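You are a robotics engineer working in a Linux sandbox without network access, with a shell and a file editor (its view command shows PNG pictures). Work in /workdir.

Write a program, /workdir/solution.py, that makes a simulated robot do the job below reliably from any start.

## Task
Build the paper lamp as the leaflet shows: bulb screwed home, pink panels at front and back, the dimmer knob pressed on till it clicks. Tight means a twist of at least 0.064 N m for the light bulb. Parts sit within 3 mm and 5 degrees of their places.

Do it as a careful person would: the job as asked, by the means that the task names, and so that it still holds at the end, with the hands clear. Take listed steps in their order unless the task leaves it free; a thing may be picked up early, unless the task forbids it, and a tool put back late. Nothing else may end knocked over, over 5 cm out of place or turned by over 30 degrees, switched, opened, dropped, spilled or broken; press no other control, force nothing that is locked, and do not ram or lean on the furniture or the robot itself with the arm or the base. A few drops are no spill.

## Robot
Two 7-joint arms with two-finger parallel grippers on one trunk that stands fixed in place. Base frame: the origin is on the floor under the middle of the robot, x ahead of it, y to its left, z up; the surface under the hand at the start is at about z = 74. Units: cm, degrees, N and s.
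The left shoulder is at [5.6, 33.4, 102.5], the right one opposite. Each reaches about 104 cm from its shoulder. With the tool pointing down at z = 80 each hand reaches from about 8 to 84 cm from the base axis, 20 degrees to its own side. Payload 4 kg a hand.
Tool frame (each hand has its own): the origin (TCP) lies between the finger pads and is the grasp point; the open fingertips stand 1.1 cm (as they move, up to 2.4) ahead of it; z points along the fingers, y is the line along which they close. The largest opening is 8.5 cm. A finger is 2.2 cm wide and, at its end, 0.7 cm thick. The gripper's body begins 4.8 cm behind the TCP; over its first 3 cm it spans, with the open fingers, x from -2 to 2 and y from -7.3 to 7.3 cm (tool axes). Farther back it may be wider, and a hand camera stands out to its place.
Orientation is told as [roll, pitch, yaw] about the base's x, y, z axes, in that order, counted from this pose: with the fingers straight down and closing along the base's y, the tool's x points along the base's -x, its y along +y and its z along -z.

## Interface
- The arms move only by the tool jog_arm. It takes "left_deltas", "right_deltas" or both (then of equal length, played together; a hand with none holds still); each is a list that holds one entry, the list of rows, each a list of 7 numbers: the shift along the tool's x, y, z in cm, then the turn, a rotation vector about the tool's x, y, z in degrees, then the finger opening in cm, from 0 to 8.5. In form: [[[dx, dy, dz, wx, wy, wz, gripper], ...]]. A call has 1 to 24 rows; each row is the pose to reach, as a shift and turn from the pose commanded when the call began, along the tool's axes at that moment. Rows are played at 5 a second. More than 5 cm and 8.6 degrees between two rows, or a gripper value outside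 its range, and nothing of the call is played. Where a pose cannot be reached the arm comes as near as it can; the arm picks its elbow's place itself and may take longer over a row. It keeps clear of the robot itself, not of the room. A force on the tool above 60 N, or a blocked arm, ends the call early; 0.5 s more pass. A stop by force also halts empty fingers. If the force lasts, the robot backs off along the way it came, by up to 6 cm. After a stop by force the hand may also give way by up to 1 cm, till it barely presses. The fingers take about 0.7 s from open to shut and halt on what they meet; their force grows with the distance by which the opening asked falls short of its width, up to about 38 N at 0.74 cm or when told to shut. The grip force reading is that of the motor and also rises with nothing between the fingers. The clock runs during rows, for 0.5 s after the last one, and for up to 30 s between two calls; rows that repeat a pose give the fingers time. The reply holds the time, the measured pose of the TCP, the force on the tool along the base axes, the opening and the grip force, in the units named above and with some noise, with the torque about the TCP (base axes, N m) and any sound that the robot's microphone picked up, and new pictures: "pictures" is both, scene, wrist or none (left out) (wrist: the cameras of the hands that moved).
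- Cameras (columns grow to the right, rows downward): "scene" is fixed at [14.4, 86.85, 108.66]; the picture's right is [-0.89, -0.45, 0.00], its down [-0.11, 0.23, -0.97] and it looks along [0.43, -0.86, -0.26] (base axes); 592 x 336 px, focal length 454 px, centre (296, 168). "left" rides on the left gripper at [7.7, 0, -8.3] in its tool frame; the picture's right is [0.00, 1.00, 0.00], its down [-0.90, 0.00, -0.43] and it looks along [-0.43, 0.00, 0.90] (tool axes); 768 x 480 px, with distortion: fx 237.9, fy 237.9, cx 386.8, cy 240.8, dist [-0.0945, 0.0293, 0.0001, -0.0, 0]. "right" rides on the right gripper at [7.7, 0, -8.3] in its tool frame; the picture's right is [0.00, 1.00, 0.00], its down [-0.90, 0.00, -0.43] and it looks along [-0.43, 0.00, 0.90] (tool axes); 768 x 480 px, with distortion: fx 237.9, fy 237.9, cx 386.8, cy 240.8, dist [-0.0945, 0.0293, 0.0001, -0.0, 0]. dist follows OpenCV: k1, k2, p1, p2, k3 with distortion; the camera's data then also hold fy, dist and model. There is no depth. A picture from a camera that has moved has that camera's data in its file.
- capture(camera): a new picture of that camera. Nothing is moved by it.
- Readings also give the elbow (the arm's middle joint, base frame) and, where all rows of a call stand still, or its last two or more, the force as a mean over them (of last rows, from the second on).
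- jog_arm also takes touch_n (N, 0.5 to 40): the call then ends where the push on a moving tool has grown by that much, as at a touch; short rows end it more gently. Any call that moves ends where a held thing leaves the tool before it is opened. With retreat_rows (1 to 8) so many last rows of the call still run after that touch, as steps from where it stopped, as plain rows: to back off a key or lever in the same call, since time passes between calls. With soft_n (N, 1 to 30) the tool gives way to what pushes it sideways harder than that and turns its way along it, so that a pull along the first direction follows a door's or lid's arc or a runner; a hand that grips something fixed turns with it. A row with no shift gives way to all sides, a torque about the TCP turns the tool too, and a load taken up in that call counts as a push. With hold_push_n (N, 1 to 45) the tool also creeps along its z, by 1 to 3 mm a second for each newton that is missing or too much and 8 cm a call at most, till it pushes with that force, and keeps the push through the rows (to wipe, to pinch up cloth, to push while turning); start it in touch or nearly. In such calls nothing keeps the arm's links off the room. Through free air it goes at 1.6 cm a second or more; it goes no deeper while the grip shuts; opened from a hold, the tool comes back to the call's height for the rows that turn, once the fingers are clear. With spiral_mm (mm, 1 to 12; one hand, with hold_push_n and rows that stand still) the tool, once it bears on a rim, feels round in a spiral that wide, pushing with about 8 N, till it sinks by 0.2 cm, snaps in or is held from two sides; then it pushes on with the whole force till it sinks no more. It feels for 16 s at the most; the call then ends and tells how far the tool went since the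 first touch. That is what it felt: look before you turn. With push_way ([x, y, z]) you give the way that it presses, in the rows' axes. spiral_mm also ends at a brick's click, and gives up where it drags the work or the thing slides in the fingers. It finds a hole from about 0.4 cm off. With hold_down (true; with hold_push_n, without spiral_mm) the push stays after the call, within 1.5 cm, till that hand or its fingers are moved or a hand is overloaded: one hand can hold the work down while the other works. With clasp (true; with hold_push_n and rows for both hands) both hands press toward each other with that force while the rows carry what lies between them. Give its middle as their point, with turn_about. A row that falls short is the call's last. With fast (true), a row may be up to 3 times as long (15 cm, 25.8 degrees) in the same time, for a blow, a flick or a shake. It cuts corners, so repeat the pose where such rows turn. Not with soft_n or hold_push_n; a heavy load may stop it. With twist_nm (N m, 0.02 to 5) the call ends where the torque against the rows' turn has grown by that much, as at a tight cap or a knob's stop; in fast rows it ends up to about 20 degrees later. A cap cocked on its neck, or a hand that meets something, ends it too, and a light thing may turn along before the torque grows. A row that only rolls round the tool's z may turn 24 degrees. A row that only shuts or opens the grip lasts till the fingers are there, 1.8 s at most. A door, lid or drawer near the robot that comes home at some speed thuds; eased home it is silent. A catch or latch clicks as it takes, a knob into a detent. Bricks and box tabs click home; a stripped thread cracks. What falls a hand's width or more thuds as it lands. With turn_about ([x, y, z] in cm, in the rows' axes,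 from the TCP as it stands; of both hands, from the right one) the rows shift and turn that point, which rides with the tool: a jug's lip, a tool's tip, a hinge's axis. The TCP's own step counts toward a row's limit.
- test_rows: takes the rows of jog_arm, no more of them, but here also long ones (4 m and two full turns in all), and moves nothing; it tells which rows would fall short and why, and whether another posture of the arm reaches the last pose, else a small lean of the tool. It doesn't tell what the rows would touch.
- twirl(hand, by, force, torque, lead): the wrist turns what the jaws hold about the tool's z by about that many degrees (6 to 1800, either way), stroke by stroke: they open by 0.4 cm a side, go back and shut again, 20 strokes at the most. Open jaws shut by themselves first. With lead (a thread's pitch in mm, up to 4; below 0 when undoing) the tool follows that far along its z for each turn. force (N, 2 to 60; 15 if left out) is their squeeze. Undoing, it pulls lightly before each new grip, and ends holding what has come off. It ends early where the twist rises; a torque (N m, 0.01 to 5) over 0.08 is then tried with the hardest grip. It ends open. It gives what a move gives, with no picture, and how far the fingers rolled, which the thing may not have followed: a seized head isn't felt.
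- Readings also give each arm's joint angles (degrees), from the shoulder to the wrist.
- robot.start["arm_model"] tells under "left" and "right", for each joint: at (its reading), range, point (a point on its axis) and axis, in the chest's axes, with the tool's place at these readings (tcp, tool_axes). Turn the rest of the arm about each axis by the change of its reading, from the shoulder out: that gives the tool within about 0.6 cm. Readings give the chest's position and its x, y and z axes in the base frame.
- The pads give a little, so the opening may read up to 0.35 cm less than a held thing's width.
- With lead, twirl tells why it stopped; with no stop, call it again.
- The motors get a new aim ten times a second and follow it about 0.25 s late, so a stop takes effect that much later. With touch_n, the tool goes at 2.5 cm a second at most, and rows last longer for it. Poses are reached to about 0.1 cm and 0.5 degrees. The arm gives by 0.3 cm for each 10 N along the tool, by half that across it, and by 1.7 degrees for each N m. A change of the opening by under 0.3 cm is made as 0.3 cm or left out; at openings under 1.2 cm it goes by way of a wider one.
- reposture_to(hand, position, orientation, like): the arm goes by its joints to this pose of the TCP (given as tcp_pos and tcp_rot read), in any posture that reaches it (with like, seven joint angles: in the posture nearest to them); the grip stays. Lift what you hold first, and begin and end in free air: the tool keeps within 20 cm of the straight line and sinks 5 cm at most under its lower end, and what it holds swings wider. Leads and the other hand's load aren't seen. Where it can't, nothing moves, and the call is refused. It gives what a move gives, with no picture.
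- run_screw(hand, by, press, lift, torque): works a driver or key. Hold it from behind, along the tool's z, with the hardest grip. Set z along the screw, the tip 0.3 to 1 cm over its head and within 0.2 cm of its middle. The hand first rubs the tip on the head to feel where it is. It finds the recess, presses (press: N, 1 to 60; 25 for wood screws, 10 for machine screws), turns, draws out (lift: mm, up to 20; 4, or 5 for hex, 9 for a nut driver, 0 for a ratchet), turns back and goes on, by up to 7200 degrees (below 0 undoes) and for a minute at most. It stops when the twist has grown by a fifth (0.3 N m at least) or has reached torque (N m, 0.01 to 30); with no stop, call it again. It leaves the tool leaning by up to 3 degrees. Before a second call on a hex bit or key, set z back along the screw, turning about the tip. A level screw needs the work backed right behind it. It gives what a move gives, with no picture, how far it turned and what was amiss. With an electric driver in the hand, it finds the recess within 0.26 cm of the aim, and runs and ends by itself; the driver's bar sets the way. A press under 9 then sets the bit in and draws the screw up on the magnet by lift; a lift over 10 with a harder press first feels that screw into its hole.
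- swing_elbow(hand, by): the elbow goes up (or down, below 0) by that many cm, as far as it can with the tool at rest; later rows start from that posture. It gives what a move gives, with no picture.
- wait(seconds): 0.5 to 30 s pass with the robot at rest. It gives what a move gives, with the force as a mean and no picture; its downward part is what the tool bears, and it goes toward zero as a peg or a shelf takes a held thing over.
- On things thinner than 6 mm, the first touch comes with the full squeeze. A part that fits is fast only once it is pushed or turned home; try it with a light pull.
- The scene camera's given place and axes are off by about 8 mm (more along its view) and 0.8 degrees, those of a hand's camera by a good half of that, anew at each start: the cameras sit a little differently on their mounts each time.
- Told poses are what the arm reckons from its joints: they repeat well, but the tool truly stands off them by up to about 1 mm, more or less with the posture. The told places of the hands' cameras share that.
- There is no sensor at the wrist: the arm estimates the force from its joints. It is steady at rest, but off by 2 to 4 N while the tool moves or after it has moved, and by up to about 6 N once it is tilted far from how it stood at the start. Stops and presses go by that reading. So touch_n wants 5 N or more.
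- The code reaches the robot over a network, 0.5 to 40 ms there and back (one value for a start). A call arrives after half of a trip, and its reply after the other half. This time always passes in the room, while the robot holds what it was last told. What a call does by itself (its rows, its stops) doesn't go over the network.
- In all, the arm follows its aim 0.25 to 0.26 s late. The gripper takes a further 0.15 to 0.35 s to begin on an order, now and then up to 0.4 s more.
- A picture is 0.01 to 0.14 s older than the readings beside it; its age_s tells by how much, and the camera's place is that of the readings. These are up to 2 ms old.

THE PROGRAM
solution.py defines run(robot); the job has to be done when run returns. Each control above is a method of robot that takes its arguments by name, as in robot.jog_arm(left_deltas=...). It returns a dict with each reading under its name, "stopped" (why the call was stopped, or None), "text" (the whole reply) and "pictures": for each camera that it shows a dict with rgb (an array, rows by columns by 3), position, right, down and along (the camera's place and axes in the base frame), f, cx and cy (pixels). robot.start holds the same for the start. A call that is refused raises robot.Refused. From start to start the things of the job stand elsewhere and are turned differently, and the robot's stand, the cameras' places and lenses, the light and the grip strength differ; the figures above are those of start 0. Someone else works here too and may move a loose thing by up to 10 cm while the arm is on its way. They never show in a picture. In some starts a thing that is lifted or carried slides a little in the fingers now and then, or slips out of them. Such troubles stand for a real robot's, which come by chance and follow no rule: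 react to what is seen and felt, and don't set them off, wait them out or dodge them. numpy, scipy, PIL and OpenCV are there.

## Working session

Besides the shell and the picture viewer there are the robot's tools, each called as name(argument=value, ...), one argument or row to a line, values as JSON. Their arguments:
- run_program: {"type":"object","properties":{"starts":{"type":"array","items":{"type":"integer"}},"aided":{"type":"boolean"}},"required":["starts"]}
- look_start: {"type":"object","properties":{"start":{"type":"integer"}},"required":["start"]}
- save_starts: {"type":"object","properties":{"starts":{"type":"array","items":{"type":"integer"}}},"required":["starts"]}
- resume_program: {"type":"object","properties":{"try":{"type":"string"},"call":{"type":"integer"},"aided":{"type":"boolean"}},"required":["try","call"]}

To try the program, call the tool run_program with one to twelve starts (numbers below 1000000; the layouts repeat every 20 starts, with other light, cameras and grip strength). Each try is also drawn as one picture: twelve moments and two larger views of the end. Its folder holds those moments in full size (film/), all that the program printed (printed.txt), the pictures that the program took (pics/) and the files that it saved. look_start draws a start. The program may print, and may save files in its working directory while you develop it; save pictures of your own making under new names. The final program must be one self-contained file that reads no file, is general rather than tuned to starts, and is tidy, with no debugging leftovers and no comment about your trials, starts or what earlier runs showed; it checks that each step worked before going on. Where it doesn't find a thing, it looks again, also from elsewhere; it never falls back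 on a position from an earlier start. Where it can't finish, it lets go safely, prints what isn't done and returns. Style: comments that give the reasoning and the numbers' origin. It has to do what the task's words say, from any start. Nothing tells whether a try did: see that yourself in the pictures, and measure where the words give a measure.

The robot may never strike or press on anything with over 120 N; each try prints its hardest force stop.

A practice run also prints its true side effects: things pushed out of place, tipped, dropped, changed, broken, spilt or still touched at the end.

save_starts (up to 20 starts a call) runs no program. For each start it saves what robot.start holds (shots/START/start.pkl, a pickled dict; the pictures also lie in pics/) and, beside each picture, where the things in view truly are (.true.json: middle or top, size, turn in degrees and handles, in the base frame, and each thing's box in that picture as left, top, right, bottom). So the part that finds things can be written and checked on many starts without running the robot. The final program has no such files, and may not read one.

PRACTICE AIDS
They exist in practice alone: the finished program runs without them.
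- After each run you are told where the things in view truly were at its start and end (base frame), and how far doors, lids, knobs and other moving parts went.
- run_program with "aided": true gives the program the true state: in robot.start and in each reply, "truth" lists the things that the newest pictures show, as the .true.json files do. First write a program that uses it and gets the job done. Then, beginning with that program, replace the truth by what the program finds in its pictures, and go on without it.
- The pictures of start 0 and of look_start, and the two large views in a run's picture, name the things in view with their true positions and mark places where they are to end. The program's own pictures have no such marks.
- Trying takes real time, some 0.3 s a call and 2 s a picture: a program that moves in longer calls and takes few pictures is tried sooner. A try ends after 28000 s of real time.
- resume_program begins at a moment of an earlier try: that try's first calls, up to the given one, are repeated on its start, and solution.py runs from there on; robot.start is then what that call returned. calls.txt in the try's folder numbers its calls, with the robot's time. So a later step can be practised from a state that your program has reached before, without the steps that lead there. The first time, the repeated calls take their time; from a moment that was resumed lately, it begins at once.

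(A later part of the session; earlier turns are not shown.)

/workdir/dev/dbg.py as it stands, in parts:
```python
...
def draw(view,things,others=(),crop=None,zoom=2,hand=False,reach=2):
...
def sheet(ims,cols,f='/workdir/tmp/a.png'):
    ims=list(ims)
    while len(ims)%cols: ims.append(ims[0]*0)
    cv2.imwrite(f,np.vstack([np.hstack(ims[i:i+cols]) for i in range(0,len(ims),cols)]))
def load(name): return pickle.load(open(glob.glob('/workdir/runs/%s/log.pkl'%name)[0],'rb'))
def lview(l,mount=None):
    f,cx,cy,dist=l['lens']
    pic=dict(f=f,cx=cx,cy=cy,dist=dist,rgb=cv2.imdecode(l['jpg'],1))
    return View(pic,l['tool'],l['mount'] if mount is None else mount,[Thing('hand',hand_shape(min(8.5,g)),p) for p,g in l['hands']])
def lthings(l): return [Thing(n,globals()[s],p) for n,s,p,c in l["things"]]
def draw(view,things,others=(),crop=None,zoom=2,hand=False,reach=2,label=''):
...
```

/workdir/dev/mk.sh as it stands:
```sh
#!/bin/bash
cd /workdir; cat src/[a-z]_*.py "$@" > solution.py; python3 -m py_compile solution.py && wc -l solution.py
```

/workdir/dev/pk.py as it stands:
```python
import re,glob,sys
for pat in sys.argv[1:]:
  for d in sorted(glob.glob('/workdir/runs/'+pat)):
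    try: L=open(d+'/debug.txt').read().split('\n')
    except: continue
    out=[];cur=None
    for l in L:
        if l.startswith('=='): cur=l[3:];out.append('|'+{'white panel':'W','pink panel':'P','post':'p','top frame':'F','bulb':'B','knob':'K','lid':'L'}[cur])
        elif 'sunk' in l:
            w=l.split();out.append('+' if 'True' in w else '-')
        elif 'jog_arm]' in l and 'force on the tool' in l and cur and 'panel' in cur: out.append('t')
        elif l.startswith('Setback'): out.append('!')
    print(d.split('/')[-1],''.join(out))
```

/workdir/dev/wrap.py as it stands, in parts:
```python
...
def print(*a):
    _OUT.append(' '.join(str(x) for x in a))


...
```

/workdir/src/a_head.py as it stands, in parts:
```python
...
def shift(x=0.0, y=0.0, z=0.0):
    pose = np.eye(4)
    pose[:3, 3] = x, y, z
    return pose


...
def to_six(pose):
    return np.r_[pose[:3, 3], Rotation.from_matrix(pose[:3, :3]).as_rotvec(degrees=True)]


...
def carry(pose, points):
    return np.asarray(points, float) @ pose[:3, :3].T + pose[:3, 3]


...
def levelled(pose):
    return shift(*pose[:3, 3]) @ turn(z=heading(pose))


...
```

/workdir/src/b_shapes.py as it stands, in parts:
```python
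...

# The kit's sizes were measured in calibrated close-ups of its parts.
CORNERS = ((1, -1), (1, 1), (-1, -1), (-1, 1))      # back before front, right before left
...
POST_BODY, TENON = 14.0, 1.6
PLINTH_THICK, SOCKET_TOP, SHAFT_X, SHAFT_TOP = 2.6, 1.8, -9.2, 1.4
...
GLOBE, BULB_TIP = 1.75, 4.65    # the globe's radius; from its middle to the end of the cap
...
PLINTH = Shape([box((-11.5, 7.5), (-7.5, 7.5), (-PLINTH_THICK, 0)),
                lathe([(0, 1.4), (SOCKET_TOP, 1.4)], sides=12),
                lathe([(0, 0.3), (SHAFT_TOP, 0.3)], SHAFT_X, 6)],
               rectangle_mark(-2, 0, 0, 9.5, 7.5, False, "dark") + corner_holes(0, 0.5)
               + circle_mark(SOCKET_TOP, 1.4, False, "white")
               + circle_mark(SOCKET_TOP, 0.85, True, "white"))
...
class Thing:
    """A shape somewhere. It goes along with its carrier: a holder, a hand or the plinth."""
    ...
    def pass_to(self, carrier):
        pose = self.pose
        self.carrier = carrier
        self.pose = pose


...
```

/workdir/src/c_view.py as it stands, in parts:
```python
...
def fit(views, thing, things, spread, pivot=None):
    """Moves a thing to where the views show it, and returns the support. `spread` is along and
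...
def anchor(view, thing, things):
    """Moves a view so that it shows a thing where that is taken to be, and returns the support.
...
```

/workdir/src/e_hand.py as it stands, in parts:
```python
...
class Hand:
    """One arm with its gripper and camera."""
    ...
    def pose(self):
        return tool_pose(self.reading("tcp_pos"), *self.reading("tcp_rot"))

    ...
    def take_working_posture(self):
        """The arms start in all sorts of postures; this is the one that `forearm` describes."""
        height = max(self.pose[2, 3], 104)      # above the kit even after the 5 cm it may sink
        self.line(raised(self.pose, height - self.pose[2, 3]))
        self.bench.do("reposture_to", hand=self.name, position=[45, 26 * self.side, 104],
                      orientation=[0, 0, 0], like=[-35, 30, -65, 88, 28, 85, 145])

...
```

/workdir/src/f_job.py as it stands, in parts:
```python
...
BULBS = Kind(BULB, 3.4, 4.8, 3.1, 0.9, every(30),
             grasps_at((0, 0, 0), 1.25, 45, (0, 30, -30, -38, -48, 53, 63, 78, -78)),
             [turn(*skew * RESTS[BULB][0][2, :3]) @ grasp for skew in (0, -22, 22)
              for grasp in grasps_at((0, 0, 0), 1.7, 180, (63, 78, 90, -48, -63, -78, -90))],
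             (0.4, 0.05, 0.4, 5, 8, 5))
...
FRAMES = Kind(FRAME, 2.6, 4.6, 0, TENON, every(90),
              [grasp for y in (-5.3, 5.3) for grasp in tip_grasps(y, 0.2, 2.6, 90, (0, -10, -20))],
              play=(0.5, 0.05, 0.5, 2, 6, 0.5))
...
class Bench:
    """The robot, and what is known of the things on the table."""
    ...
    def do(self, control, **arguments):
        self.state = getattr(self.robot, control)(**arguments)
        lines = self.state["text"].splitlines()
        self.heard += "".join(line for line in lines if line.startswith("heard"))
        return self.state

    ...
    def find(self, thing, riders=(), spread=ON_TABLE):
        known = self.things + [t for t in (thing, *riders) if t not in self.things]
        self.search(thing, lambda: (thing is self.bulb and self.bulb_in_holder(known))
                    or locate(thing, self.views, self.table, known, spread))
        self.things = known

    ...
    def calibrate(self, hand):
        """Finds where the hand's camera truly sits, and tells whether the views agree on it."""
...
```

View /workdir/tmp/a.png

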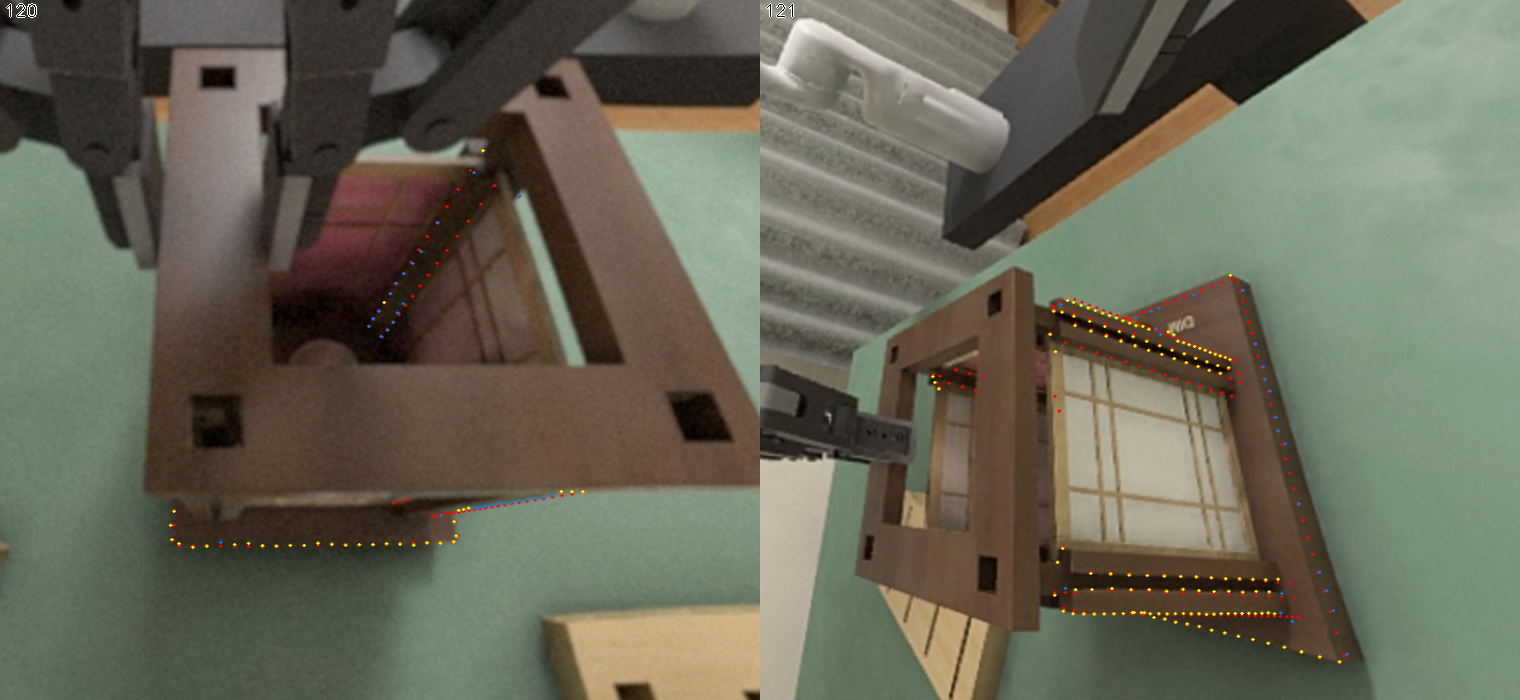

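```bash
cd /workdir && cat > tmp/v.py <<'EOF'
exec(open('/workdir/dev/dbg.py').read())
L=load('022_start167')
ims=[]
for i,j in ((32,34),(36,38),(44,46)):
    l=L[i];own=lview(l);side=lview(L[i+1]);T=lthings(l)
    pl=[t for t in T if t.name=='plinth'][0];b=[t for t in T if t.name=='bulb'][0]
    fit([own],pl,T,(0.5,0.5,0.1,0.2,0.2,1));anchor(side,pl,T)
    # bulb as estimated after this gauge
    b.pose=own.tool@inv(L[j]['tool'])@[p for n,s,p,c in L[j]['things'] if n=='bulb'][0]
    ims+= [draw(own,[b],T,crop=(500,420),zoom=4,label=i),draw(side,[b],T,crop=(500,420),zoom=6,label=i+1)]
sheet(ims[0::2]+ims[1::2],3)
EOF
python3 tmp/v.py; grep -n -A22 "^BULB\b\|^GLOBE" src/b_shapes.py | head -60
```

```text
126:GLOBE, BULB_TIP = 1.75, 4.65    # the globe's radius; from its middle to the end of the cap
127-HOLDER_THICK, RACK_THICK, RACK_DEPTH = 2.2, 2.6, 2.0
128-HOLDER_SLOTS = (5.1, -0.1, -5.3, -10.5)
129-BULB_SLOT = 10.7
130-RACK_SLOTS = (-7.2, -2.4, 2.4, 7.2)
131-WRIST = 30.95           # from the TCP back to the wrist's middle, by the robot's arm model
132-
133-
134-def corner_holes(z, half):
135-    return [mark for a, b in CORNERS for mark in
136-            rectangle_mark(a * POST_PITCH, b * POST_PITCH, z, half, half, True, "dark")]
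137-
138-
139-def groove_marks():
140-    """The lips of the 0.55 cm groove in each face of a post."""
141-    marks = []
142-    for a, b in ((1, 0), (0, 1), (-1, 0), (0, -1)):
143-        facing, across = np.array([a, b, 0.0]), np.array([-b, a, 0.0])
144-        for side in (-1, 1):
145-            foot = facing + side * 0.275 * across
146-            marks += line_mark(foot, foot + POST_BODY * UP, -side * across, facing, spacing=1.0)
147-    return marks
148-
--
181:BULB = Shape([lathe([(GLOBE * np.sin(a), GLOBE * np.cos(a))
182-                     for a in np.radians(np.arange(85, -20, -10))] + [(-3.15, 0.8)]),
183-              lathe([(-3.15, 0.7), (0.2 - BULB_TIP, 0.7), (-BULB_TIP, 0.5)], sides=16)],
184-             (), ("white",))     # the chrome cap mirrors its background
185-KNOB = Shape([lathe([(0, 1.28), (1.55, 1.28), (KNOB_HIGH, 1.15)])], (), ("brass",))
186-HOLDER = Shape([box((-13, 13), (-3.5, 3.5), (-HOLDER_THICK, 0))],
187-               rectangle_mark(BULB_SLOT, 0, 0, 0.85, 0.85, True, "light"), ("light",))
188-RACK = Shape([box((-10, 10), (-5.6, 5.6), (-RACK_THICK, 0))], (), ("light",))
189-LEAFLET = Shape([box((0, 7), (-21, 21), (0, 29.7))],
190-                line_mark((0, -21, 0), (0, 21, 0), -UP, (-1, 0, 0), False, "white", 1.0)
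191-                + [mark for y in (-21, 21) for mark in
192-                   line_mark((0, y, 0), (0, y, 5), (0, y / 21, 0), (-1, 0, 0), False, "white")])
193-
194-
195-class Thing:
196-    """A shape somewhere. It goes along with its carrier: a holder, a hand or the plinth."""
197-
198-    def __init__(self, name, shape, local=None, carrier=None):
199-        self.name, self.shape, self.local, self.carrier = name, shape, local, carrier
200-        self.stands_true = False    # whether its edges may count as its carrier's own
201-
202-    @property
203-    def pose(self):
```

View /workdir/tmp/a.png

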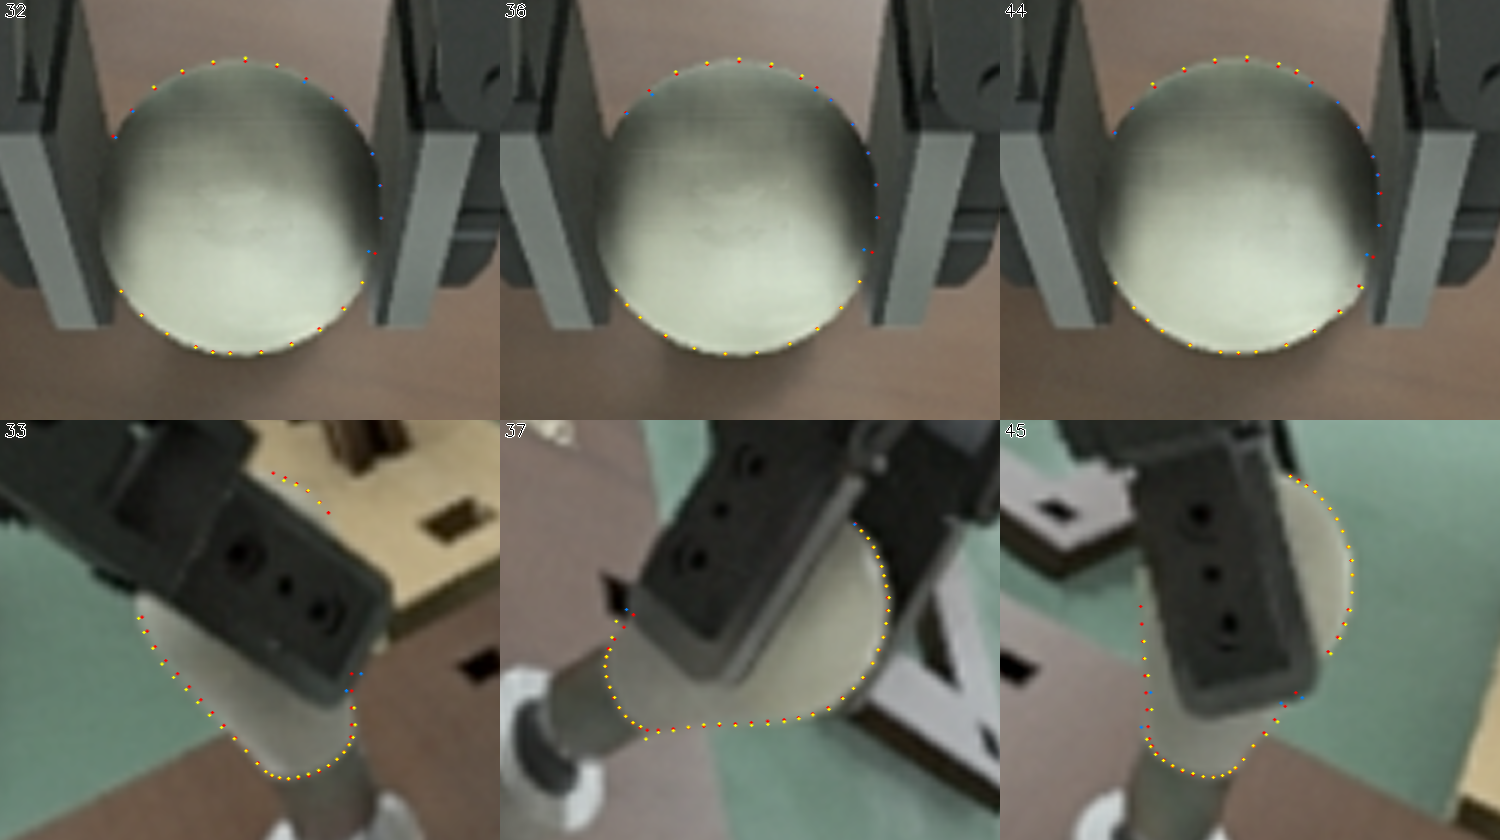

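```bash
cd /workdir && python3 dev/pk.py '021_*'; cat > tmp/v.py <<'EOF'
exec(open('/workdir/dev/dbg.py').read())
for name,idx in (('022_start167',range(30,50,2)),('022_start147',None)):
  L=load(name)
  if idx is None: idx=[i for i,l in enumerate(L) if any(n=='bulb' and c==l['arm'] for n,s,p,c in l['things'])]
  sides=[];last=None
  for i in idx:
    l=L[i];own=lview(l);side=lview(L[i+1]);T=lthings(l)
    pl=[t for t in T if t.name=='plinth'][0];b=[t for t in T if t.name=='bulb'][0]
    fit([own],pl,T,(0.5,0.5,0.1,0.2,0.2,1));s0=side.pose;anchor(side,pl,T)
    corr=to_six(inv(pl.pose)@side.pose@inv(s0)@pl.pose)
    back=inv(own.tool)
    for v in (own,side):
        v.pose=back@v.pose
        for h in v.hands: h.pose=back@h.pose
    b.pose=back@b.pose;p0=b.pose
    s=fit([own,side],b,[],BULBS.play,np.eye(4));tip=carry(b.pose,(0,0,-BULB_TIP))
    sides.append(side);b.pose=p0
    s2=fit([own]+sides[-2:],b,[],BULBS.play,np.eye(4));tip2=carry(b.pose,(0,0,-BULB_TIP))
    s3=fit([own]+sides,b,[],BULBS.play,np.eye(4));tip3=carry(b.pose,(0,0,-BULB_TIP))
    print(i,'corr',corr,'%.2f'%s,tip,'two %.2f'%s2,tip2,'all',tip3,b.pose[:3,3])
EOF
python3 tmp/v.py
```

```text
021_start142 |B+|K+|p+|p+|p+|p+|W+|Wt+|Pt+|Pt+|F+|L+
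021_start143 |B+|K+|p+|p+|p+|p+|Wt+|Wt+|P+|Pt+|F----+|L+
021_start145 |B+|K+|p+|p+|p+|p+|W+|Wt+|P+|Pt+|F+|L+
021_start146 |B+|K+|p+|p+|p-+|p+|Wt+|Wt+|P+|Pt+|F+|L+
021_start147 |B+|K+|p+|p+|p+|p+|W
021_start149 |B+|K+|p+|p+|p+|p+|Wt+|Wt+|P+|Pt+|F+|L+
021_start150 |B+|K+|p+|p+|p+|p+|W+|Wt+|P+|P!tt+|F+|L+
021_start151 |B+|K+|p+|p+|p+|p+|Wt+|Wt+|P+|Pt+|F+|L+
021_start152 |B-+|K+|p+|p+|p+|p+|Wt+|W+|P+|Pt+|F+|L+
021_start153 |B+|K+|p+|p+|p+|p+|Wt+|W+|P+|Pt+|F+|L+
021_start154 |B!-+|K!+|p+|p+|p+|p+|Wt+|Wt+|Ptt+|Pt+|F+|L+
021_start159 |B+|K+|p+|p+|p-+|p+|Wt+|Wt-t+|Pt+|Pt+|F+|L+
30 corr [ 0.1  -0.35 -0.19  0.02  0.51 -0.11] 0.75 [-2.44 -0.2   5.32] two 0.75 [-2.44 -0.2   5.32] all [-2.47 -0.27  5.3 ] [-0.02  0.13  1.37]
32 corr [-0.07 -0.28 -0.09  0.3   0.38 -0.48] 0.71 [-2.34 -0.38  5.42] two 0.79 [-2.4  -0.23  5.33] all [-2.39 -0.23  5.34] [-0.02  0.14  1.35]
34 corr [-0.12 -0.31 -0.09  0.28  0.41 -0.45] 0.84 [-2.33 -0.24  5.38] two 0.84 [-2.32 -0.28  5.4 ] all [-2.36 -0.23  5.36] [-0.03  0.14  1.35]
36 corr [ 0.12 -0.33 -0.16 -0.09  0.62 -0.1 ] 0.81 [-2.47 -0.35  5.29] two 0.85 [-2.39 -0.26  5.34] all [-2.39 -0.23  5.34] [-0.02  0.13  1.35]
38 corr [ 0.1  -0.35 -0.16 -0.09  0.6  -0.07] 0.77 [-2.48 -0.44  5.28] two 0.82 [-2.48 -0.4   5.28] all [-2.4  -0.3   5.33] [-0.02  0.13  1.36]
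40 corr [ 0.17 -0.24 -0.12 -0.11  0.64 -0.16] 0.75 [-2.39 -0.45  5.27] two 0.79 [-2.45 -0.47  5.27] all [-2.4  -0.32  5.32] [-0.02  0.13  1.35]
42 corr [ 0.12 -0.34 -0.16 -0.08  0.62 -0.14] 0.81 [-2.56 -0.51  5.22] two 0.77 [-2.49 -0.5   5.24] all [-2.41 -0.35  5.31] [-0.02  0.13  1.35]
44 corr [ 0.03 -0.33 -0.12  0.03  0.61 -0.2 ] 0.76 [-2.41 -0.58  5.3 ] two 0.79 [-2.48 -0.53  5.26] all [-2.43 -0.39  5.31] [-0.02  0.12  1.36]
46 corr [ 0.04 -0.34 -0.12  0.02  0.61 -0.25] 0.73 [-2.39 -0.58  5.29] two 0.78 [-2.4 -0.6  5.3] all [-2.43 -0.43  5.3 ] [-0.02  0.12  1.36]
48 corr [ 0.05 -0.34 -0.13  0.01  0.61 -0.28] 0.74 [-2.35 -0.54  5.3 ] two 0.79 [-2.36 -0.59  5.3 ] all [-2.42 -0.43  5.3 ] [-0.02  0.13  1.36]
30 corr [-0.03 -0.02 -0.   -0.11  0.26 -0.32] 0.79 [-2.38 -0.29  5.3 ] two 0.79 [-2.38 -0.29  5.3 ] all [-2.39 -0.34  5.3 ] [0.   0.02 1.32]
32 corr [-0.07  0.04  0.03  0.22  0.32 -0.36] 0.75 [-2.31 -0.33  5.35] two 0.80 [-2.35 -0.31  5.32] all [-2.34 -0.33  5.33] [-0.01  0.02  1.32]
34 corr [-0.05  0.08  0.02  0.25  0.33 -0.19] 0.78 [-2.36 -0.5   5.29] two 0.77 [-2.36 -0.42  5.3 ] all [-2.37 -0.39  5.3 ] [-0.01  0.02  1.32]
```

```bash
cd /workdir && cat > tmp/v.py <<'EOF'
exec(open('/workdir/dev/dbg.py').read())
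def scene(l):
    T=lthings(l);pl=[t for t in T if t.name=='plinth'][0]
    for t,(n,s,p,c) in zip(T,l['things']):
        if c=='plinth':
            t.pass_to(pl);t.stands_true=n in('post','top frame')
    return T,pl
for name in sys.argv[1:]:
  L=load(name)
  idx=[i for i,l in enumerate(L) if any(n=='top frame' and c==l['arm'] for n,s,p,c in l['things'])]
  z0=[p for n,s,p,c in L[14]['things'] if n=='plinth'][0][2,3]
  print(name,z0)
  P0=[p for n,s,p,c in L[idx[0]]['things'] if n=='plinth'][0];P0=levelled(P0);P0[2,3]=z0
  F0=inv(L[idx[0]]['tool'])@[p for n,s,p,c in L[idx[0]]['things'] if n=='top frame'][0]
  for i in idx:
    l=L[i];own=lview(l)
    for mode in ('old','rev','rev2'):
      side=lview(L[i+1]);T,pl=scene(l);f=[t for t in T if t.name=='top frame'][0]
      pl.pose=P0;f.pose=own.tool@F0
      if mode=='old':
        a=fit([own],pl,T,(0.5,0.5,0.1,0.2,0.2,1));b=anchor(side,pl,T);c=fit([own,side],f,T,FRAMES.play,own.tool)
      else:
        c=fit([own],f,T,FRAMES.play,own.tool);b=anchor(side,f,T);a=fit([side] if mode=='rev' else [own,side],pl,T,(0.5,0.5,0.1,0.2,0.2,1))
      off=to_six(inv(pl.pose@shift(z=POST_BODY))@f.pose)
      print(i,mode.ljust(5),'%.2f %.2f %.2f'%(a,b,c),'top',to_six(pl.pose@shift(z=POST_BODY)),'off',off,'in hand',to_six(inv(own.tool)@f.pose@inv(F0)))
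EOF
python3 tmp/v.py 022_start143 022_start147 022_start160 022_start167
```

```text
022_start143 76.2315681032359
118 old   0.39 0.79 0.83 top [52.76 -9.91 90.11 -0.21 -0.1   0.28] off [ 0.04 -0.16  3.91 -0.17  0.07 -0.33] in hand [-0.07 -0.14  0.14 -0.48  0.04 -0.05]
118 rev   0.79 0.82 0.68 top [ 52.75 -10.06  90.1    0.     0.26   0.23] off [ 0.03  0.    3.93 -0.32 -0.25 -0.29] in hand [-0.06 -0.12  0.14 -0.42 -0.02 -0.05]
118 rev2  0.62 0.82 0.68 top [ 52.76 -10.    90.16  -0.15   0.27   0.22] off [ 0.02 -0.08  3.88 -0.17 -0.25 -0.27] in hand [-0.06 -0.12  0.14 -0.42 -0.02 -0.05]
120 old   0.33 0.80 0.77 top [52.7  -9.96 90.2  -0.08 -0.17  0.01] off [ 0.01  0.05  1.98 -0.5   0.33 -0.06] in hand [-0.08 -0.1   0.11 -0.37 -0.06 -0.05]
120 rev   0.79 0.95 0.71 top [ 52.73 -10.06  90.15  -0.08   0.24   0.11] off [-0.03  0.17  2.01 -0.62 -0.15 -0.13] in hand [-0.07 -0.12  0.12 -0.5   0.01 -0.08]
120 rev2  0.64 0.95 0.71 top [ 52.73 -10.05  90.18  -0.06   0.2    0.15] off [-0.03  0.16  1.99 -0.64 -0.11 -0.17] in hand [-0.07 -0.12  0.12 -0.5   0.01 -0.08]
022_start147 76.58171047112039
126 old   0.55 0.62 0.59 top [52.82  0.2  90.61  0.06 -0.26  0.03] off [ 0.07  0.05  4.03 -0.17  0.42 -0.04] in hand [ 0.07  0.   -0.01  0.09  0.14  0.21]
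126 rev   0.62 0.51 0.72 top [52.86  0.2  90.56 -0.13 -0.05  0.21] off [ 0.02  0.03  4.07 -0.09  0.2  -0.17] in hand [ 0.07  0.01  0.02 -0.02  0.15  0.17]
126 rev2  0.59 0.51 0.72 top [52.85  0.21 90.56 -0.11 -0.12  0.12] off [ 0.04  0.02  4.07 -0.11  0.26 -0.09] in hand [ 0.07  0.01  0.02 -0.02  0.15  0.17]
128 old   0.52 0.56 0.65 top [52.8   0.17 90.56  0.06 -0.15  0.11] off [-0.03  0.11  2.1   0.11  0.33 -0.18] in hand [0.07 0.02 0.01 0.07 0.11 0.27]
128 rev   0.58 0.61 0.72 top [52.84  0.18 90.54 -0.06 -0.02  0.34] off [-0.06  0.1   2.12  0.16  0.17 -0.34] in hand [0.07 0.01 0.02 0.   0.14 0.2 ]
128 rev2  0.54 0.61 0.72 top [52.84  0.2  90.54 -0.09 -0.04  0.24] off [-0.05  0.08  2.12  0.19  0.2  -0.24] in hand [0.07 0.01 0.02 0.   0.14 0.2 ]
022_start160 76.67801832931754
118 old   0.60 0.62 0.43 top [57.83 -5.04 90.7  -0.01  0.06  0.54] off [ 0.15  0.13  4.01  0.09  1.21 -0.38] in hand [ 0.06 -0.09  0.07 -0.13 -0.77 -0.16]
118 rev   0.60 0.56 0.73 top [57.93 -4.95 90.69 -0.28  0.5   0.45] off [ 0.05  0.05  4.03  0.25  0.71 -0.19] in hand [ 0.08 -0.11  0.06 -0.23 -0.71 -0.26]
118 rev2  0.59 0.56 0.73 top [57.93 -4.96 90.71 -0.28  0.46  0.42] off [ 0.06  0.06  4.01  0.25  0.74 -0.16] in hand [ 0.08 -0.11  0.06 -0.23 -0.71 -0.26]
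120 old   0.51 0.63 0.52 top [57.82 -5.03 90.68  0.02  0.03  0.36] off [-0.06 -0.03  2.01  0.15  0.14  0.04] in hand [ 0.03 -0.05  0.1  -0.03 -0.77  0.1 ]
120 rev   0.63 0.68 0.73 top [57.91 -4.94 90.67 -0.14  0.41  0.5 ] off [-0.08 -0.07  2.07  0.09 -0.31  0.3 ] in hand [ 0.07 -0.11  0.06 -0.25 -0.7  -0.3 ]
120 rev2  0.57 0.68 0.73 top [57.91 -4.95 90.68 -0.21  0.37  0.4 ] off [-0.08 -0.07  2.06  0.16 -0.28  0.4 ] in hand [ 0.07 -0.11  0.06 -0.25 -0.7  -0.3 ]
022_start167 76.34201466515181
140 old   0.58 0.60 0.55 top [52.67 -0.14 90.3   0.12 -0.02 -0.28] off [ 0.02  0.1   4.    0.26  0.04 -0.07] in hand [ 0.02  0.09  0.05  0.18 -0.03  0.05]
140 rev   0.59 0.50 0.69 top [52.72 -0.2  90.27 -0.   -0.06 -0.58] off [-0.02  0.12  4.    0.39  0.15  0.19] in hand [ 0.03  0.12  0.08  0.19 -0.09  0.09]
140 rev2  0.57 0.50 0.69 top [52.71 -0.17 90.25  0.02 -0.01 -0.48] off [-0.01  0.1   4.02  0.36  0.09  0.09] in hand [ 0.03  0.12  0.08  0.19 -0.09  0.09]
142 old   0.63 0.61 0.56 top [52.72 -0.15 90.31  0.07 -0.05 -0.21] off [ 0.04  0.06  2.12 -0.3  -0.3  -0.11] in hand [ 0.02  0.01  0.03 -0.03 -0.05  0.02]
142 rev   0.60 0.54 0.73 top [52.77 -0.22 90.28 -0.   -0.2  -0.49] off [-0.    0.02  2.08  0.01 -0.12  0.12] in hand [ 0.03  0.12  0.08  0.2  -0.08  0.07]
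142 rev2  0.58 0.54 0.73 top [52.74 -0.17 90.2   0.09 -0.11 -0.24] off [ 0.02 -0.02  2.16 -0.09 -0.21 -0.13] in hand [ 0.03  0.12  0.08  0.2  -0.08  0.07]
144 old   0.50 0.57 0.61 top [52.72 -0.12 90.27  0.09 -0.04 -0.32] off [-0.04 -0.11  2.26  0.3  -5.07 -0.48] in hand [-0.17  0.08 -0.    0.32  4.92 -0.09]
144 rev   0.59 0.55 0.77 top [52.76 -0.16 90.28 -0.   -0.12 -0.57] off [-0.08 -0.12  2.22  0.53 -4.95 -0.33] in hand [-0.16  0.13  0.01  0.44  4.87  0.  ]
144 rev2  0.55 0.55 0.77 top [52.73 -0.13 90.23  0.07 -0.1  -0.37] off [-0.05 -0.15  2.28  0.44 -4.97 -0.53] in hand [-0.16  0.13  0.01  0.44  4.87  0.  ]
146 old   0.52 0.62 0.67 top [52.59 -0.2  90.26  0.21 -0.15 -0.35] off [ 0.02 -0.39  2.2  -0.31 -0.16 -1.71] in hand [-0.19  0.16  0.03  0.5   5.51 -0.1 ]
146 rev   0.64 0.83 0.73 top [52.71 -0.16 90.3  -0.17  0.23 -0.29] off [-0.11 -0.43  2.18  0.16 -0.56 -1.85] in hand [-0.18  0.14 -0.    0.59  5.54 -0.04]
146 rev2  0.59 0.83 0.73 top [52.7  -0.17 90.28 -0.11  0.21 -0.35] off [-0.1  -0.42  2.2   0.1  -0.55 -1.78] in hand [-0.18  0.14 -0.    0.59  5.54 -0.04]
```

```bash
cd /workdir && for d in runs/02[12]_* runs/019_* runs/017_*; do echo -n "$(basename $d) "; grep calibrated $d/debug.txt | sed -e 's/  */ /g' -e 's/\[ /[/g' -e 's/calibrated//' | awk -F'[][]' '{split($4,a," "); printf "%s %s %s %s |", $1,a[1],a[2],a[3]}'; grep -c "met something" $d/debug.txt; done; grep -n "PLINTH_THICK" src/b_shapes.py | head -3
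```

```text
021_start142  left 0.96  47.93 -5.05 76.58 | right 0.97  48.01 -5.08 76.5 |0
021_start143  left 0.98  52.93 -10.12 76.57 | right 0.98  52.8 -9.98 76.53 |0
021_start145  left 0.98  52.95 -10.06 76.59 | right 1.00  52.92 -10.04 76.55 |0
021_start146  left 0.98  47.97 -15.09 76.43 | right 0.99  47.89 -14.91 76.46 |0
021_start147  left 0.97  52.92 -0.02 76.62 | right 0.96  52.87 0.05 76.51 |0
021_start149  left 0.96  47.92 -0.04 76.63 | right 0.96  47.96 0.01 76.43 |0
021_start150  left 0.97  52.92 -0.01 76.57 | right 0.97  52.89 -0.01 76.51 |0
021_start151  left 0.98  57.95 -10.05 76.5 | right 0.99  57.9 -10. 76.53 |0
021_start152  left 0.98  52.97 -4.98 76.52 | right 0.99  53.05 -5.07 76.58 |0
021_start153  left 0.98  52.94 -5. 76.6 | right 0.99  52.88 -5.02 76.63 |0
021_start154  left 0.96  58. 0.04 76.54 | right 0.97  57.91 -0.02 76.52 |0
021_start159  left 0.97  47.93 -4.98 76.75 | right 0.98  47.96 -5.03 76.5 |0
022_start143  left 0.99  52.86 -10.06 76.65 | right 0.96  53.08 -10.01 76.23 |0
022_start147  left 0.97  52.94 -0.01 76.61 | right 0.96  52.87 0. 76.58 |0
022_start160  left 0.96  57.79 -4.98 76.74 | right 0.97  57.83 -5.05 76.68 |0
022_start167  left 0.92  53.02 -0.11 76.41 | right 0.96  53.01 0.04 76.34 |0
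019_start121  left 0.71  47.21 -4.79 76.6 | left 0.71  47.21 -4.75 76.6 | left 0.98  47.93 -5.08 76.62 | right 0.98  47.93 -5.03 76.51 |0
019_start123  left 0.98  52.97 -10.17 76.55 | right 0.97  52.95 -9.97 76.51 |0
019_start127  left 0.96  52.91 -0.04 76.56 | right 0.94  52.86 0.11 76.46 |0
019_start132  left 0.98  52.86 -5.08 76.55 | right 0.99  52.91 -4.97 76.57 |0
019_start134  left 0.96  57.95 0.01 76.49 | right 0.89  57.93 -0.01 76.63 |0
019_start138  left 0.98  57.96 -0.03 76.48 | right 0.97  57.9 -0.05 76.51 |0
017_start100  left 0.94  57.87 -5.05 76.62 | right 0.98  57.97 -5.11 76.51 |0
017_start101  left 0.98  47.89 -4.98 76.64 | right 0.98  48. -5.08 76.51 |0
017_start103  left 0.98  53.01 -10.07 76.5 | right 0.99  52.93 -10.01 76.55 |0
017_start104  left 0.99  52.93 -4.97 76.54 | right 0.98  52.91 -5.03 76.53 |0
017_start106  left 0.97  47.89 -14.99 76.56 | right 0.98  47.91 -15.03 76.41 |0
017_start108  left 0.95  47.95 -0.02 76.61 | right 0.96  47.94 0.02 76.5 |0
017_start110  left 0.98  52.92 -0.06 76.49 | right 0.96  52.93 0.02 76.63 |0
017_start113  left 0.97  52.83 -5.09 76.53 | right 0.97  52.94 -5. 76.4 |0
123:PLINTH_THICK, SOCKET_TOP, SHAFT_X, SHAFT_TOP = 2.6, 1.8, -9.2, 1.4
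162:PLINTH = Shape([box((-11.5, 7.5), (-7.5, 7.5), (-PLINTH_THICK, 0)),
```

```bash
cd /workdir && grep calibrated runs/02[12]_start14[37]/debug.txt runs/022_start16*/debug.txt | sed -e 's/  */ /g'; cat > tmp/v.py <<'EOF'
exec(open('/workdir/dev/dbg.py').read())
L=load('022_start143')
mount=L[11]['mount'];pl=Thing('plinth',PLINTH,[p for n,s,p,c in L[11]['things'] if n=='plinth'][0])
print(L[11]['arm'],L[11]['lens'],L[10]['lens'])
sheet([draw(lview(L[i],mount),[pl],crop=(760,560),label=i) for i in (6,7,8,9)],2)
EOF
python3 tmp/v.py
```

```text
runs/021_start143/debug.txt:calibrated left 0.98 [-0.81 -0.09 1.3 -0.05 0.01 -0.35] [ 52.93 -10.12 76.57 0. 0. 0.39]
runs/021_start143/debug.txt:calibrated right 0.98 [ 0.22 0.1 -0.13 -0.52 -0.19 0.1 ] [52.8 -9.98 76.53 0. 0. -0.34]
runs/021_start147/debug.txt:calibrated left 0.97 [-0.02 -0.25 0.43 -0.22 -0.1 -0.03] [52.92 -0.02 76.62 0. 0. -0.33]
runs/021_start147/debug.txt:calibrated right 0.96 [ 0.14 -0.04 -0.36 -0.4 -0.24 -0.24] [52.87 0.05 76.51 0. 0. -0.36]
runs/022_start143/debug.txt:calibrated left 0.99 [-0.65 0.02 1.15 0.04 -0.11 -0.56] [ 52.86 -10.06 76.65 0. 0. 0.48]
runs/022_start143/debug.txt:calibrated right 0.96 [-0.12 0.2 0.21 -0.18 0.62 -0.12] [ 53.08 -10.01 76.23 0. 0. 0.27]
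runs/022_start147/debug.txt:calibrated left 0.97 [ 0. -0.27 0.42 -0.3 -0.13 -0.04] [52.94 -0.01 76.61 0. 0. -0.3 ]
runs/022_start147/debug.txt:calibrated right 0.96 [-0.02 -0.01 -0.42 -0.38 0.19 -0.8 ] [52.87 0. 76.58 0. 0. 0.3 ]
runs/022_start160/debug.txt:calibrated left 0.96 [-0.32 0.01 -0.67 -0.54 0.85 -0.73] [57.79 -4.98 76.74 0. 0. 0.59]
runs/022_start160/debug.txt:calibrated right 0.97 [ 0.22 0.02 -1.1 -0.29 -0.89 0.1 ] [57.83 -5.05 76.68 0. 0. -0.05]
runs/022_start167/debug.txt:calibrated left 0.92 [-0.25 0.16 0.59 -0.62 -0.3 -0.19] [53.02 -0.11 76.41 0. 0. 0. ]
runs/022_start167/debug.txt:calibrated right 0.96 [ 0.02 -0.11 0.06 -0.07 0.36 -0.33] [53.01 0.04 76.34 0. 0. 0.65]
right (237.9, 386.8, 240.8, array([-0.09,  0.03,  0.  , -0.  ,  0.  ])) (237.9, 386.8, 240.8, array([-0.09,  0.03,  0.  , -0.  ,  0.  ]))
```

View /workdir/tmp/a.png

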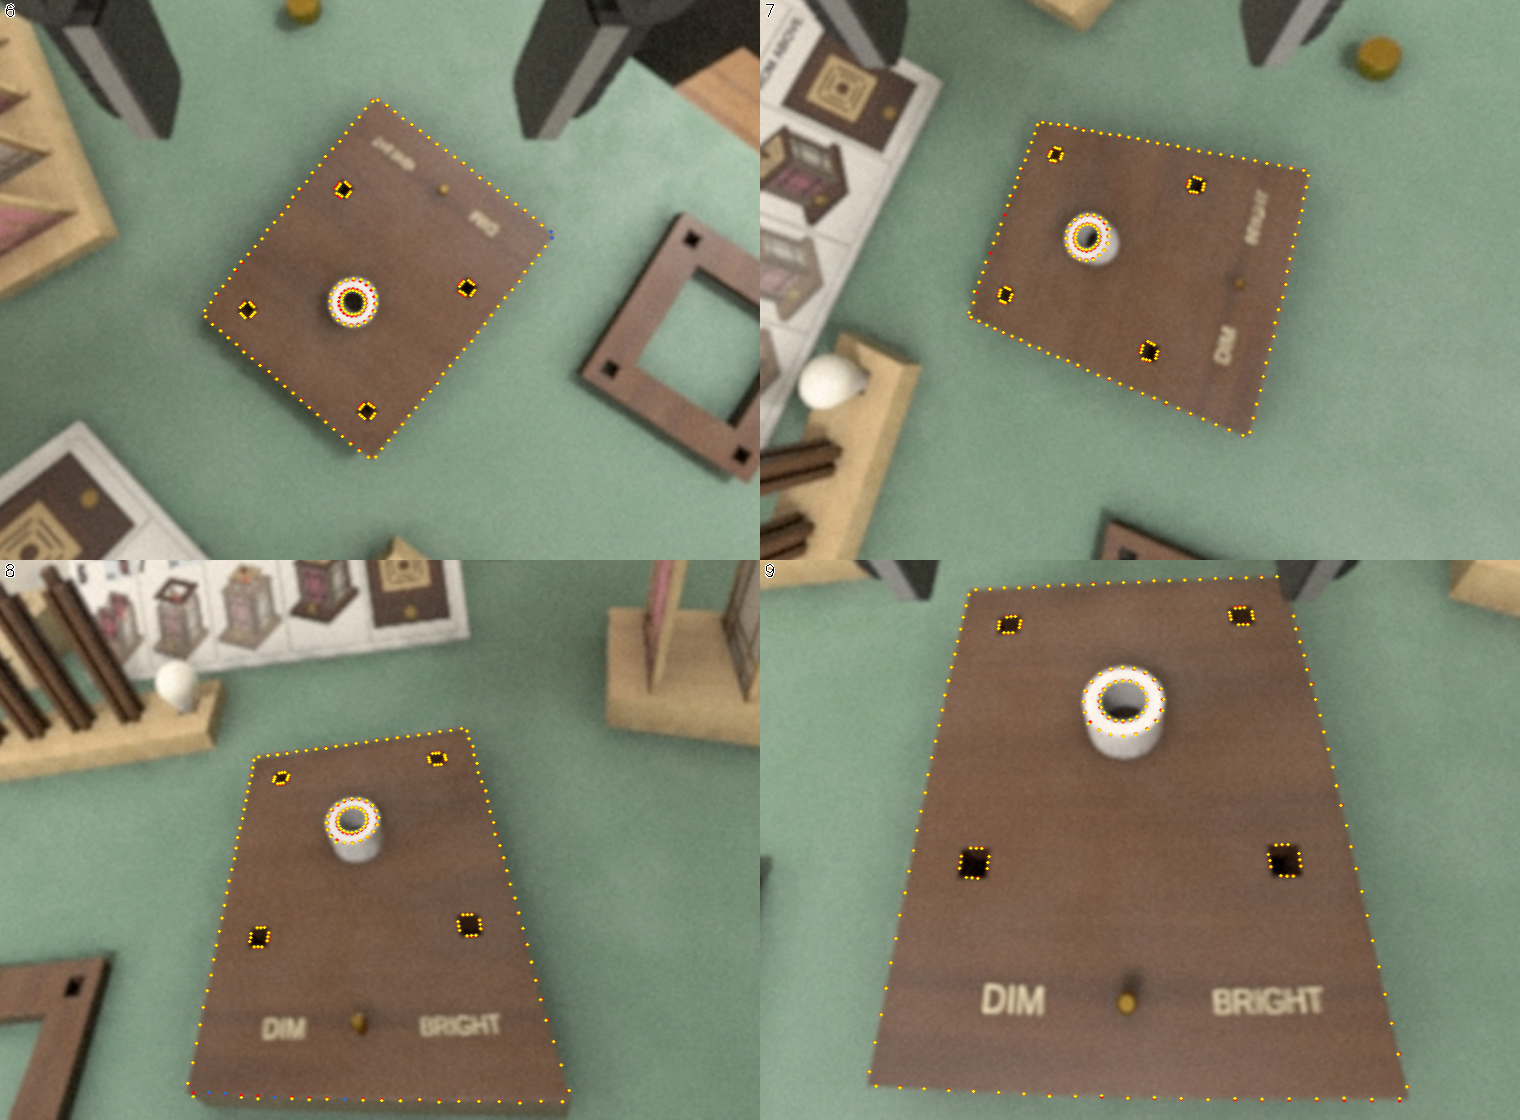

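```bash
cd /workdir && grep calibrated runs/*_start100/debug.txt runs/*_start134/debug.txt runs/*_start101/debug.txt runs/*_start104/debug.txt | sed -e 's/  */ /g' | cut -c6-; grep -h "look [2-9] " runs/02[12]_start143/debug.txt | sed -e 's/  */ /g'
```

```text
017_start100/debug.txt:calibrated left 0.94 [-0.22 -0.02 0.35 -0.24 0.09 -1.14] [57.87 -5.05 76.62 0. 0. 0.55]
017_start100/debug.txt:calibrated right 0.98 [ 0.15 0.25 -0.39 -0.04 0.11 -0.17] [57.97 -5.11 76.51 0. 0. 0.2 ]
018_start100/debug.txt:calibrated left 0.78 [-0. -0. 0. -0. -0. -0.] [56.51 -6.44 76.6 0. 0. -1.04]
018_start100/debug.txt:calibrated left 0.98 [-0.04 0.03 0.44 -0.09 -0.43 -0.58] [57.99 -5.03 76.57 0. 0. -0.17]
018_start100/debug.txt:calibrated right 0.98 [ 0.24 0.15 -0.25 -0.13 -0.14 0.03] [57.99 -5.08 76.36 0. 0. -0.05]
020_start100/debug.txt:calibrated left 0.98 [-0.11 0.03 0.47 -0.01 -0.39 -0.34] [57.97 -5.07 76.54 0. 0. -0.41]
020_start100/debug.txt:calibrated right 0.98 [ 0.21 0.29 -0.31 0.07 -0.08 0.18] [57.99 -5.07 76.46 0. 0. -0.13]
019_start134/debug.txt:calibrated left 0.96 [ 0.57 -0.09 0.22 0.03 0.18 -0.91] [57.95 0.01 76.49 0. 0. 0.5 ]
019_start134/debug.txt:calibrated right 0.89 [ 0.78 -0.12 0.52 0.08 -0.12 -0.89] [57.93 -0.01 76.63 0. 0. 0.72]
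020_start134/debug.txt:calibrated left 0.96 [ 0.8 -0.21 0.33 -0.18 -0.24 -0.97] [57.98 -0. 76.37 0. 0. 0.37]
020_start134/debug.txt:calibrated right 0.95 [ 0.77 -0.16 0.93 0.45 -0.41 0.03] [57.99 0.14 76.38 0. 0. -0.3 ]
017_start101/debug.txt:calibrated left 0.98 [-0.11 0.26 -0.24 0.45 -0.34 0.13] [47.89 -4.98 76.64 0. 0. -0.26]
017_start101/debug.txt:calibrated right 0.98 [ 0.37 0.34 0.94 -0.12 -0.22 -0.41] [48. -5.08 76.51 0. 0. 0.08]
018_start101/debug.txt:calibrated left 0.98 [-0.17 0.19 -0.29 0.27 -0.18 -0.21] [47.88 -4.99 76.64 0. 0. 0.13]
018_start101/debug.txt:calibrated right 0.98 [ 0.29 0.43 0.92 -0.01 -0.14 -0.18] [48. -5.07 76.55 0. 0. -0.08]
017_start104/debug.txt:calibrated left 0.99 [-0.56 0.57 0.05 -0.18 -0.23 -0.36] [52.93 -4.97 76.54 0. 0. -0.11]
017_start104/debug.txt:calibrated right 0.98 [ 0.46 0. 0.11 -0.6 0.12 0.19] [52.91 -5.03 76.53 0. 0. 0.12]
018_start104/debug.txt:calibrated left 0.98 [-0.67 0.56 0.07 -0.21 0.05 -0.74] [52.92 -5. 76.54 0. 0. 0.36]
018_start104/debug.txt:calibrated right 0.97 [ 0.41 0.07 0.18 -0.41 0.31 -0.06] [52.93 -5.02 76.48 0. 0. 0.44]
 look 2 left call 12 t 13.2 [ 47.4 -5.5 97.6 -14.9 -15.9 140.1] q [ 25 27 -27 93 20 42 -19] [ 50. -36.] elbow 140
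 look 3 left call 14 t 15.6 [ 47.3 -5.6 97.6 -15.3 -15.9 69.8] q [ 13 31 -46 93 34 46 40] [49. 34.] elbow 139
 look 4 left call 16 t 17.9 [ 48.1 -6.2 97.6 -24. -25.4 0.2] q [ 5 31 -54 105 60 31 86] [34. 83.] elbow 139
 look 5 left call 18 t 19.3 [ 52.4 -10.4 85.6 -5.7 -5.6 -0.3] q [ 20 58 -52 68 48 66 109] [ 61. 116.] elbow 125
 look 6 right call 23 t 28.8 [ 46.7 -13.4 97.6 9.8 -19.7 -140. ] q [ -6 14 -38 113 17 35 -1] [ 45. -28.] elbow 143
 look 7 right call 25 t 31.2 [ 46.7 -13.2 97.6 9.8 -19.8 -69.9] q [-19 18 -56 112 30 38 57] [45. 42.] elbow 143
 look 8 right call 27 t 33.5 [ 47.5 -12.8 97.6 15.5 -31.2 -0.1] q [-29 18 -66 124 57 22 100] [33. 88.] elbow 143
 look 9 right call 29 t 35.7 [ 53. -10.1 85.7 3.6 -7.4 0.2] q [ -6 48 -56 95 51 55 114] [ 50. 120.] elbow 131
 look 2 left call 12 t 13.0 [ 47.4 -4.5 97.5 -14.7 -16.1 140.1] q [ 23 26 -27 94 20 42 -18] [ 49. -36.] elbow 140
 look 3 left call 14 t 15.4 [ 47.2 -4.4 97.6 -14.8 -16.1 69.9] q [ 12 30 -46 94 34 46 40] [49. 34.] elbow 139
 look 4 left call 16 t 17.8 [ 48. -5.1 97.6 -24. -25.5 -0.3] q [ 3 30 -56 107 60 31 86] [33. 84.] elbow 139
 look 5 left call 18 t 19.1 [52.5 -9.2 85.6 -5.4 -5.8 0. ] q [ 19 58 -52 70 49 65 108] [ 60. 115.] elbow 125
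 look 6 right call 23 t 28.4 [ 46.6 -13.3 97.7 9.8 -20. -140.1] q [ -6 14 -38 113 17 35 -1] [ 45. -28.] elbow 144
 look 7 right call 25 t 30.7 [ 46.6 -13.2 97.7 9.9 -19.7 -69.6] q [-20 18 -57 112 29 38 57] [45. 43.] elbow 142
 look 8 right call 27 t 33.1 [ 47.5 -12.8 97.6 15.3 -31. -0.4] q [-28 18 -66 124 57 22 100] [33. 87.] elbow 143
 look 9 right call 29 t 34.5 [53. -9.9 85.6 3.9 -7. 0.1] q [ -6 49 -56 94 50 56 114] [ 50. 121.] elbow 131
```

```bash
cd /workdir && cat > dev/c2.py <<'EOF'


def run(robot):
    np.set_printoptions(precision=2, suppress=True, linewidth=200)
    b = Bench(robot)
    for hand in b.hands[::-1]:
        hand.take_working_posture()
    b.find(b.plinth, spread=(1.5, 1.5, 0.5, 1, 1, 6))
    b.plinth.pose = levelled(b.plinth.pose)
    b.plinth.local[2, 3] = b.table + PLINTH_THICK
    look = Hand.look
    for hand in b.hands:
        m0 = hand.mount
        for mode in (0, 1, 0, 1):
            def l2(self):
                if mode:
                    v = look(self)
                    p0 = self.pose
                    b.do('wait', seconds=0.5)
                    w = look(self)
                    t1, t2 = copy.copy(b.plinth), copy.copy(b.plinth)
                    fit([v], t1, [], (1, 1, 1, 2, 2, 2))
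                    fit([w], t2, [], (1, 1, 1, 2, 2, 2))
                    if hand.name == 'left' and first:
                        print('   told', to_six(inv(p0) @ self.pose), 'seen', to_six(inv(t1.pose) @ t2.pose))
                    return w
                return look(self)
            first = hand.mount is not m0 and not hasattr(hand, 'done')
            Hand.look = l2
            hand.mount = m0
            ok = b.calibrate(hand)
            if mode:
                hand.done = 1
            print(hand.name, mode, bool(ok), to_six(inv(m0) @ hand.mount), to_six(b.plinth.pose)[[0, 1, 2, 5]])
EOF
dev/mk.sh dev/c2.py
```

```text
1765 solution.py
```

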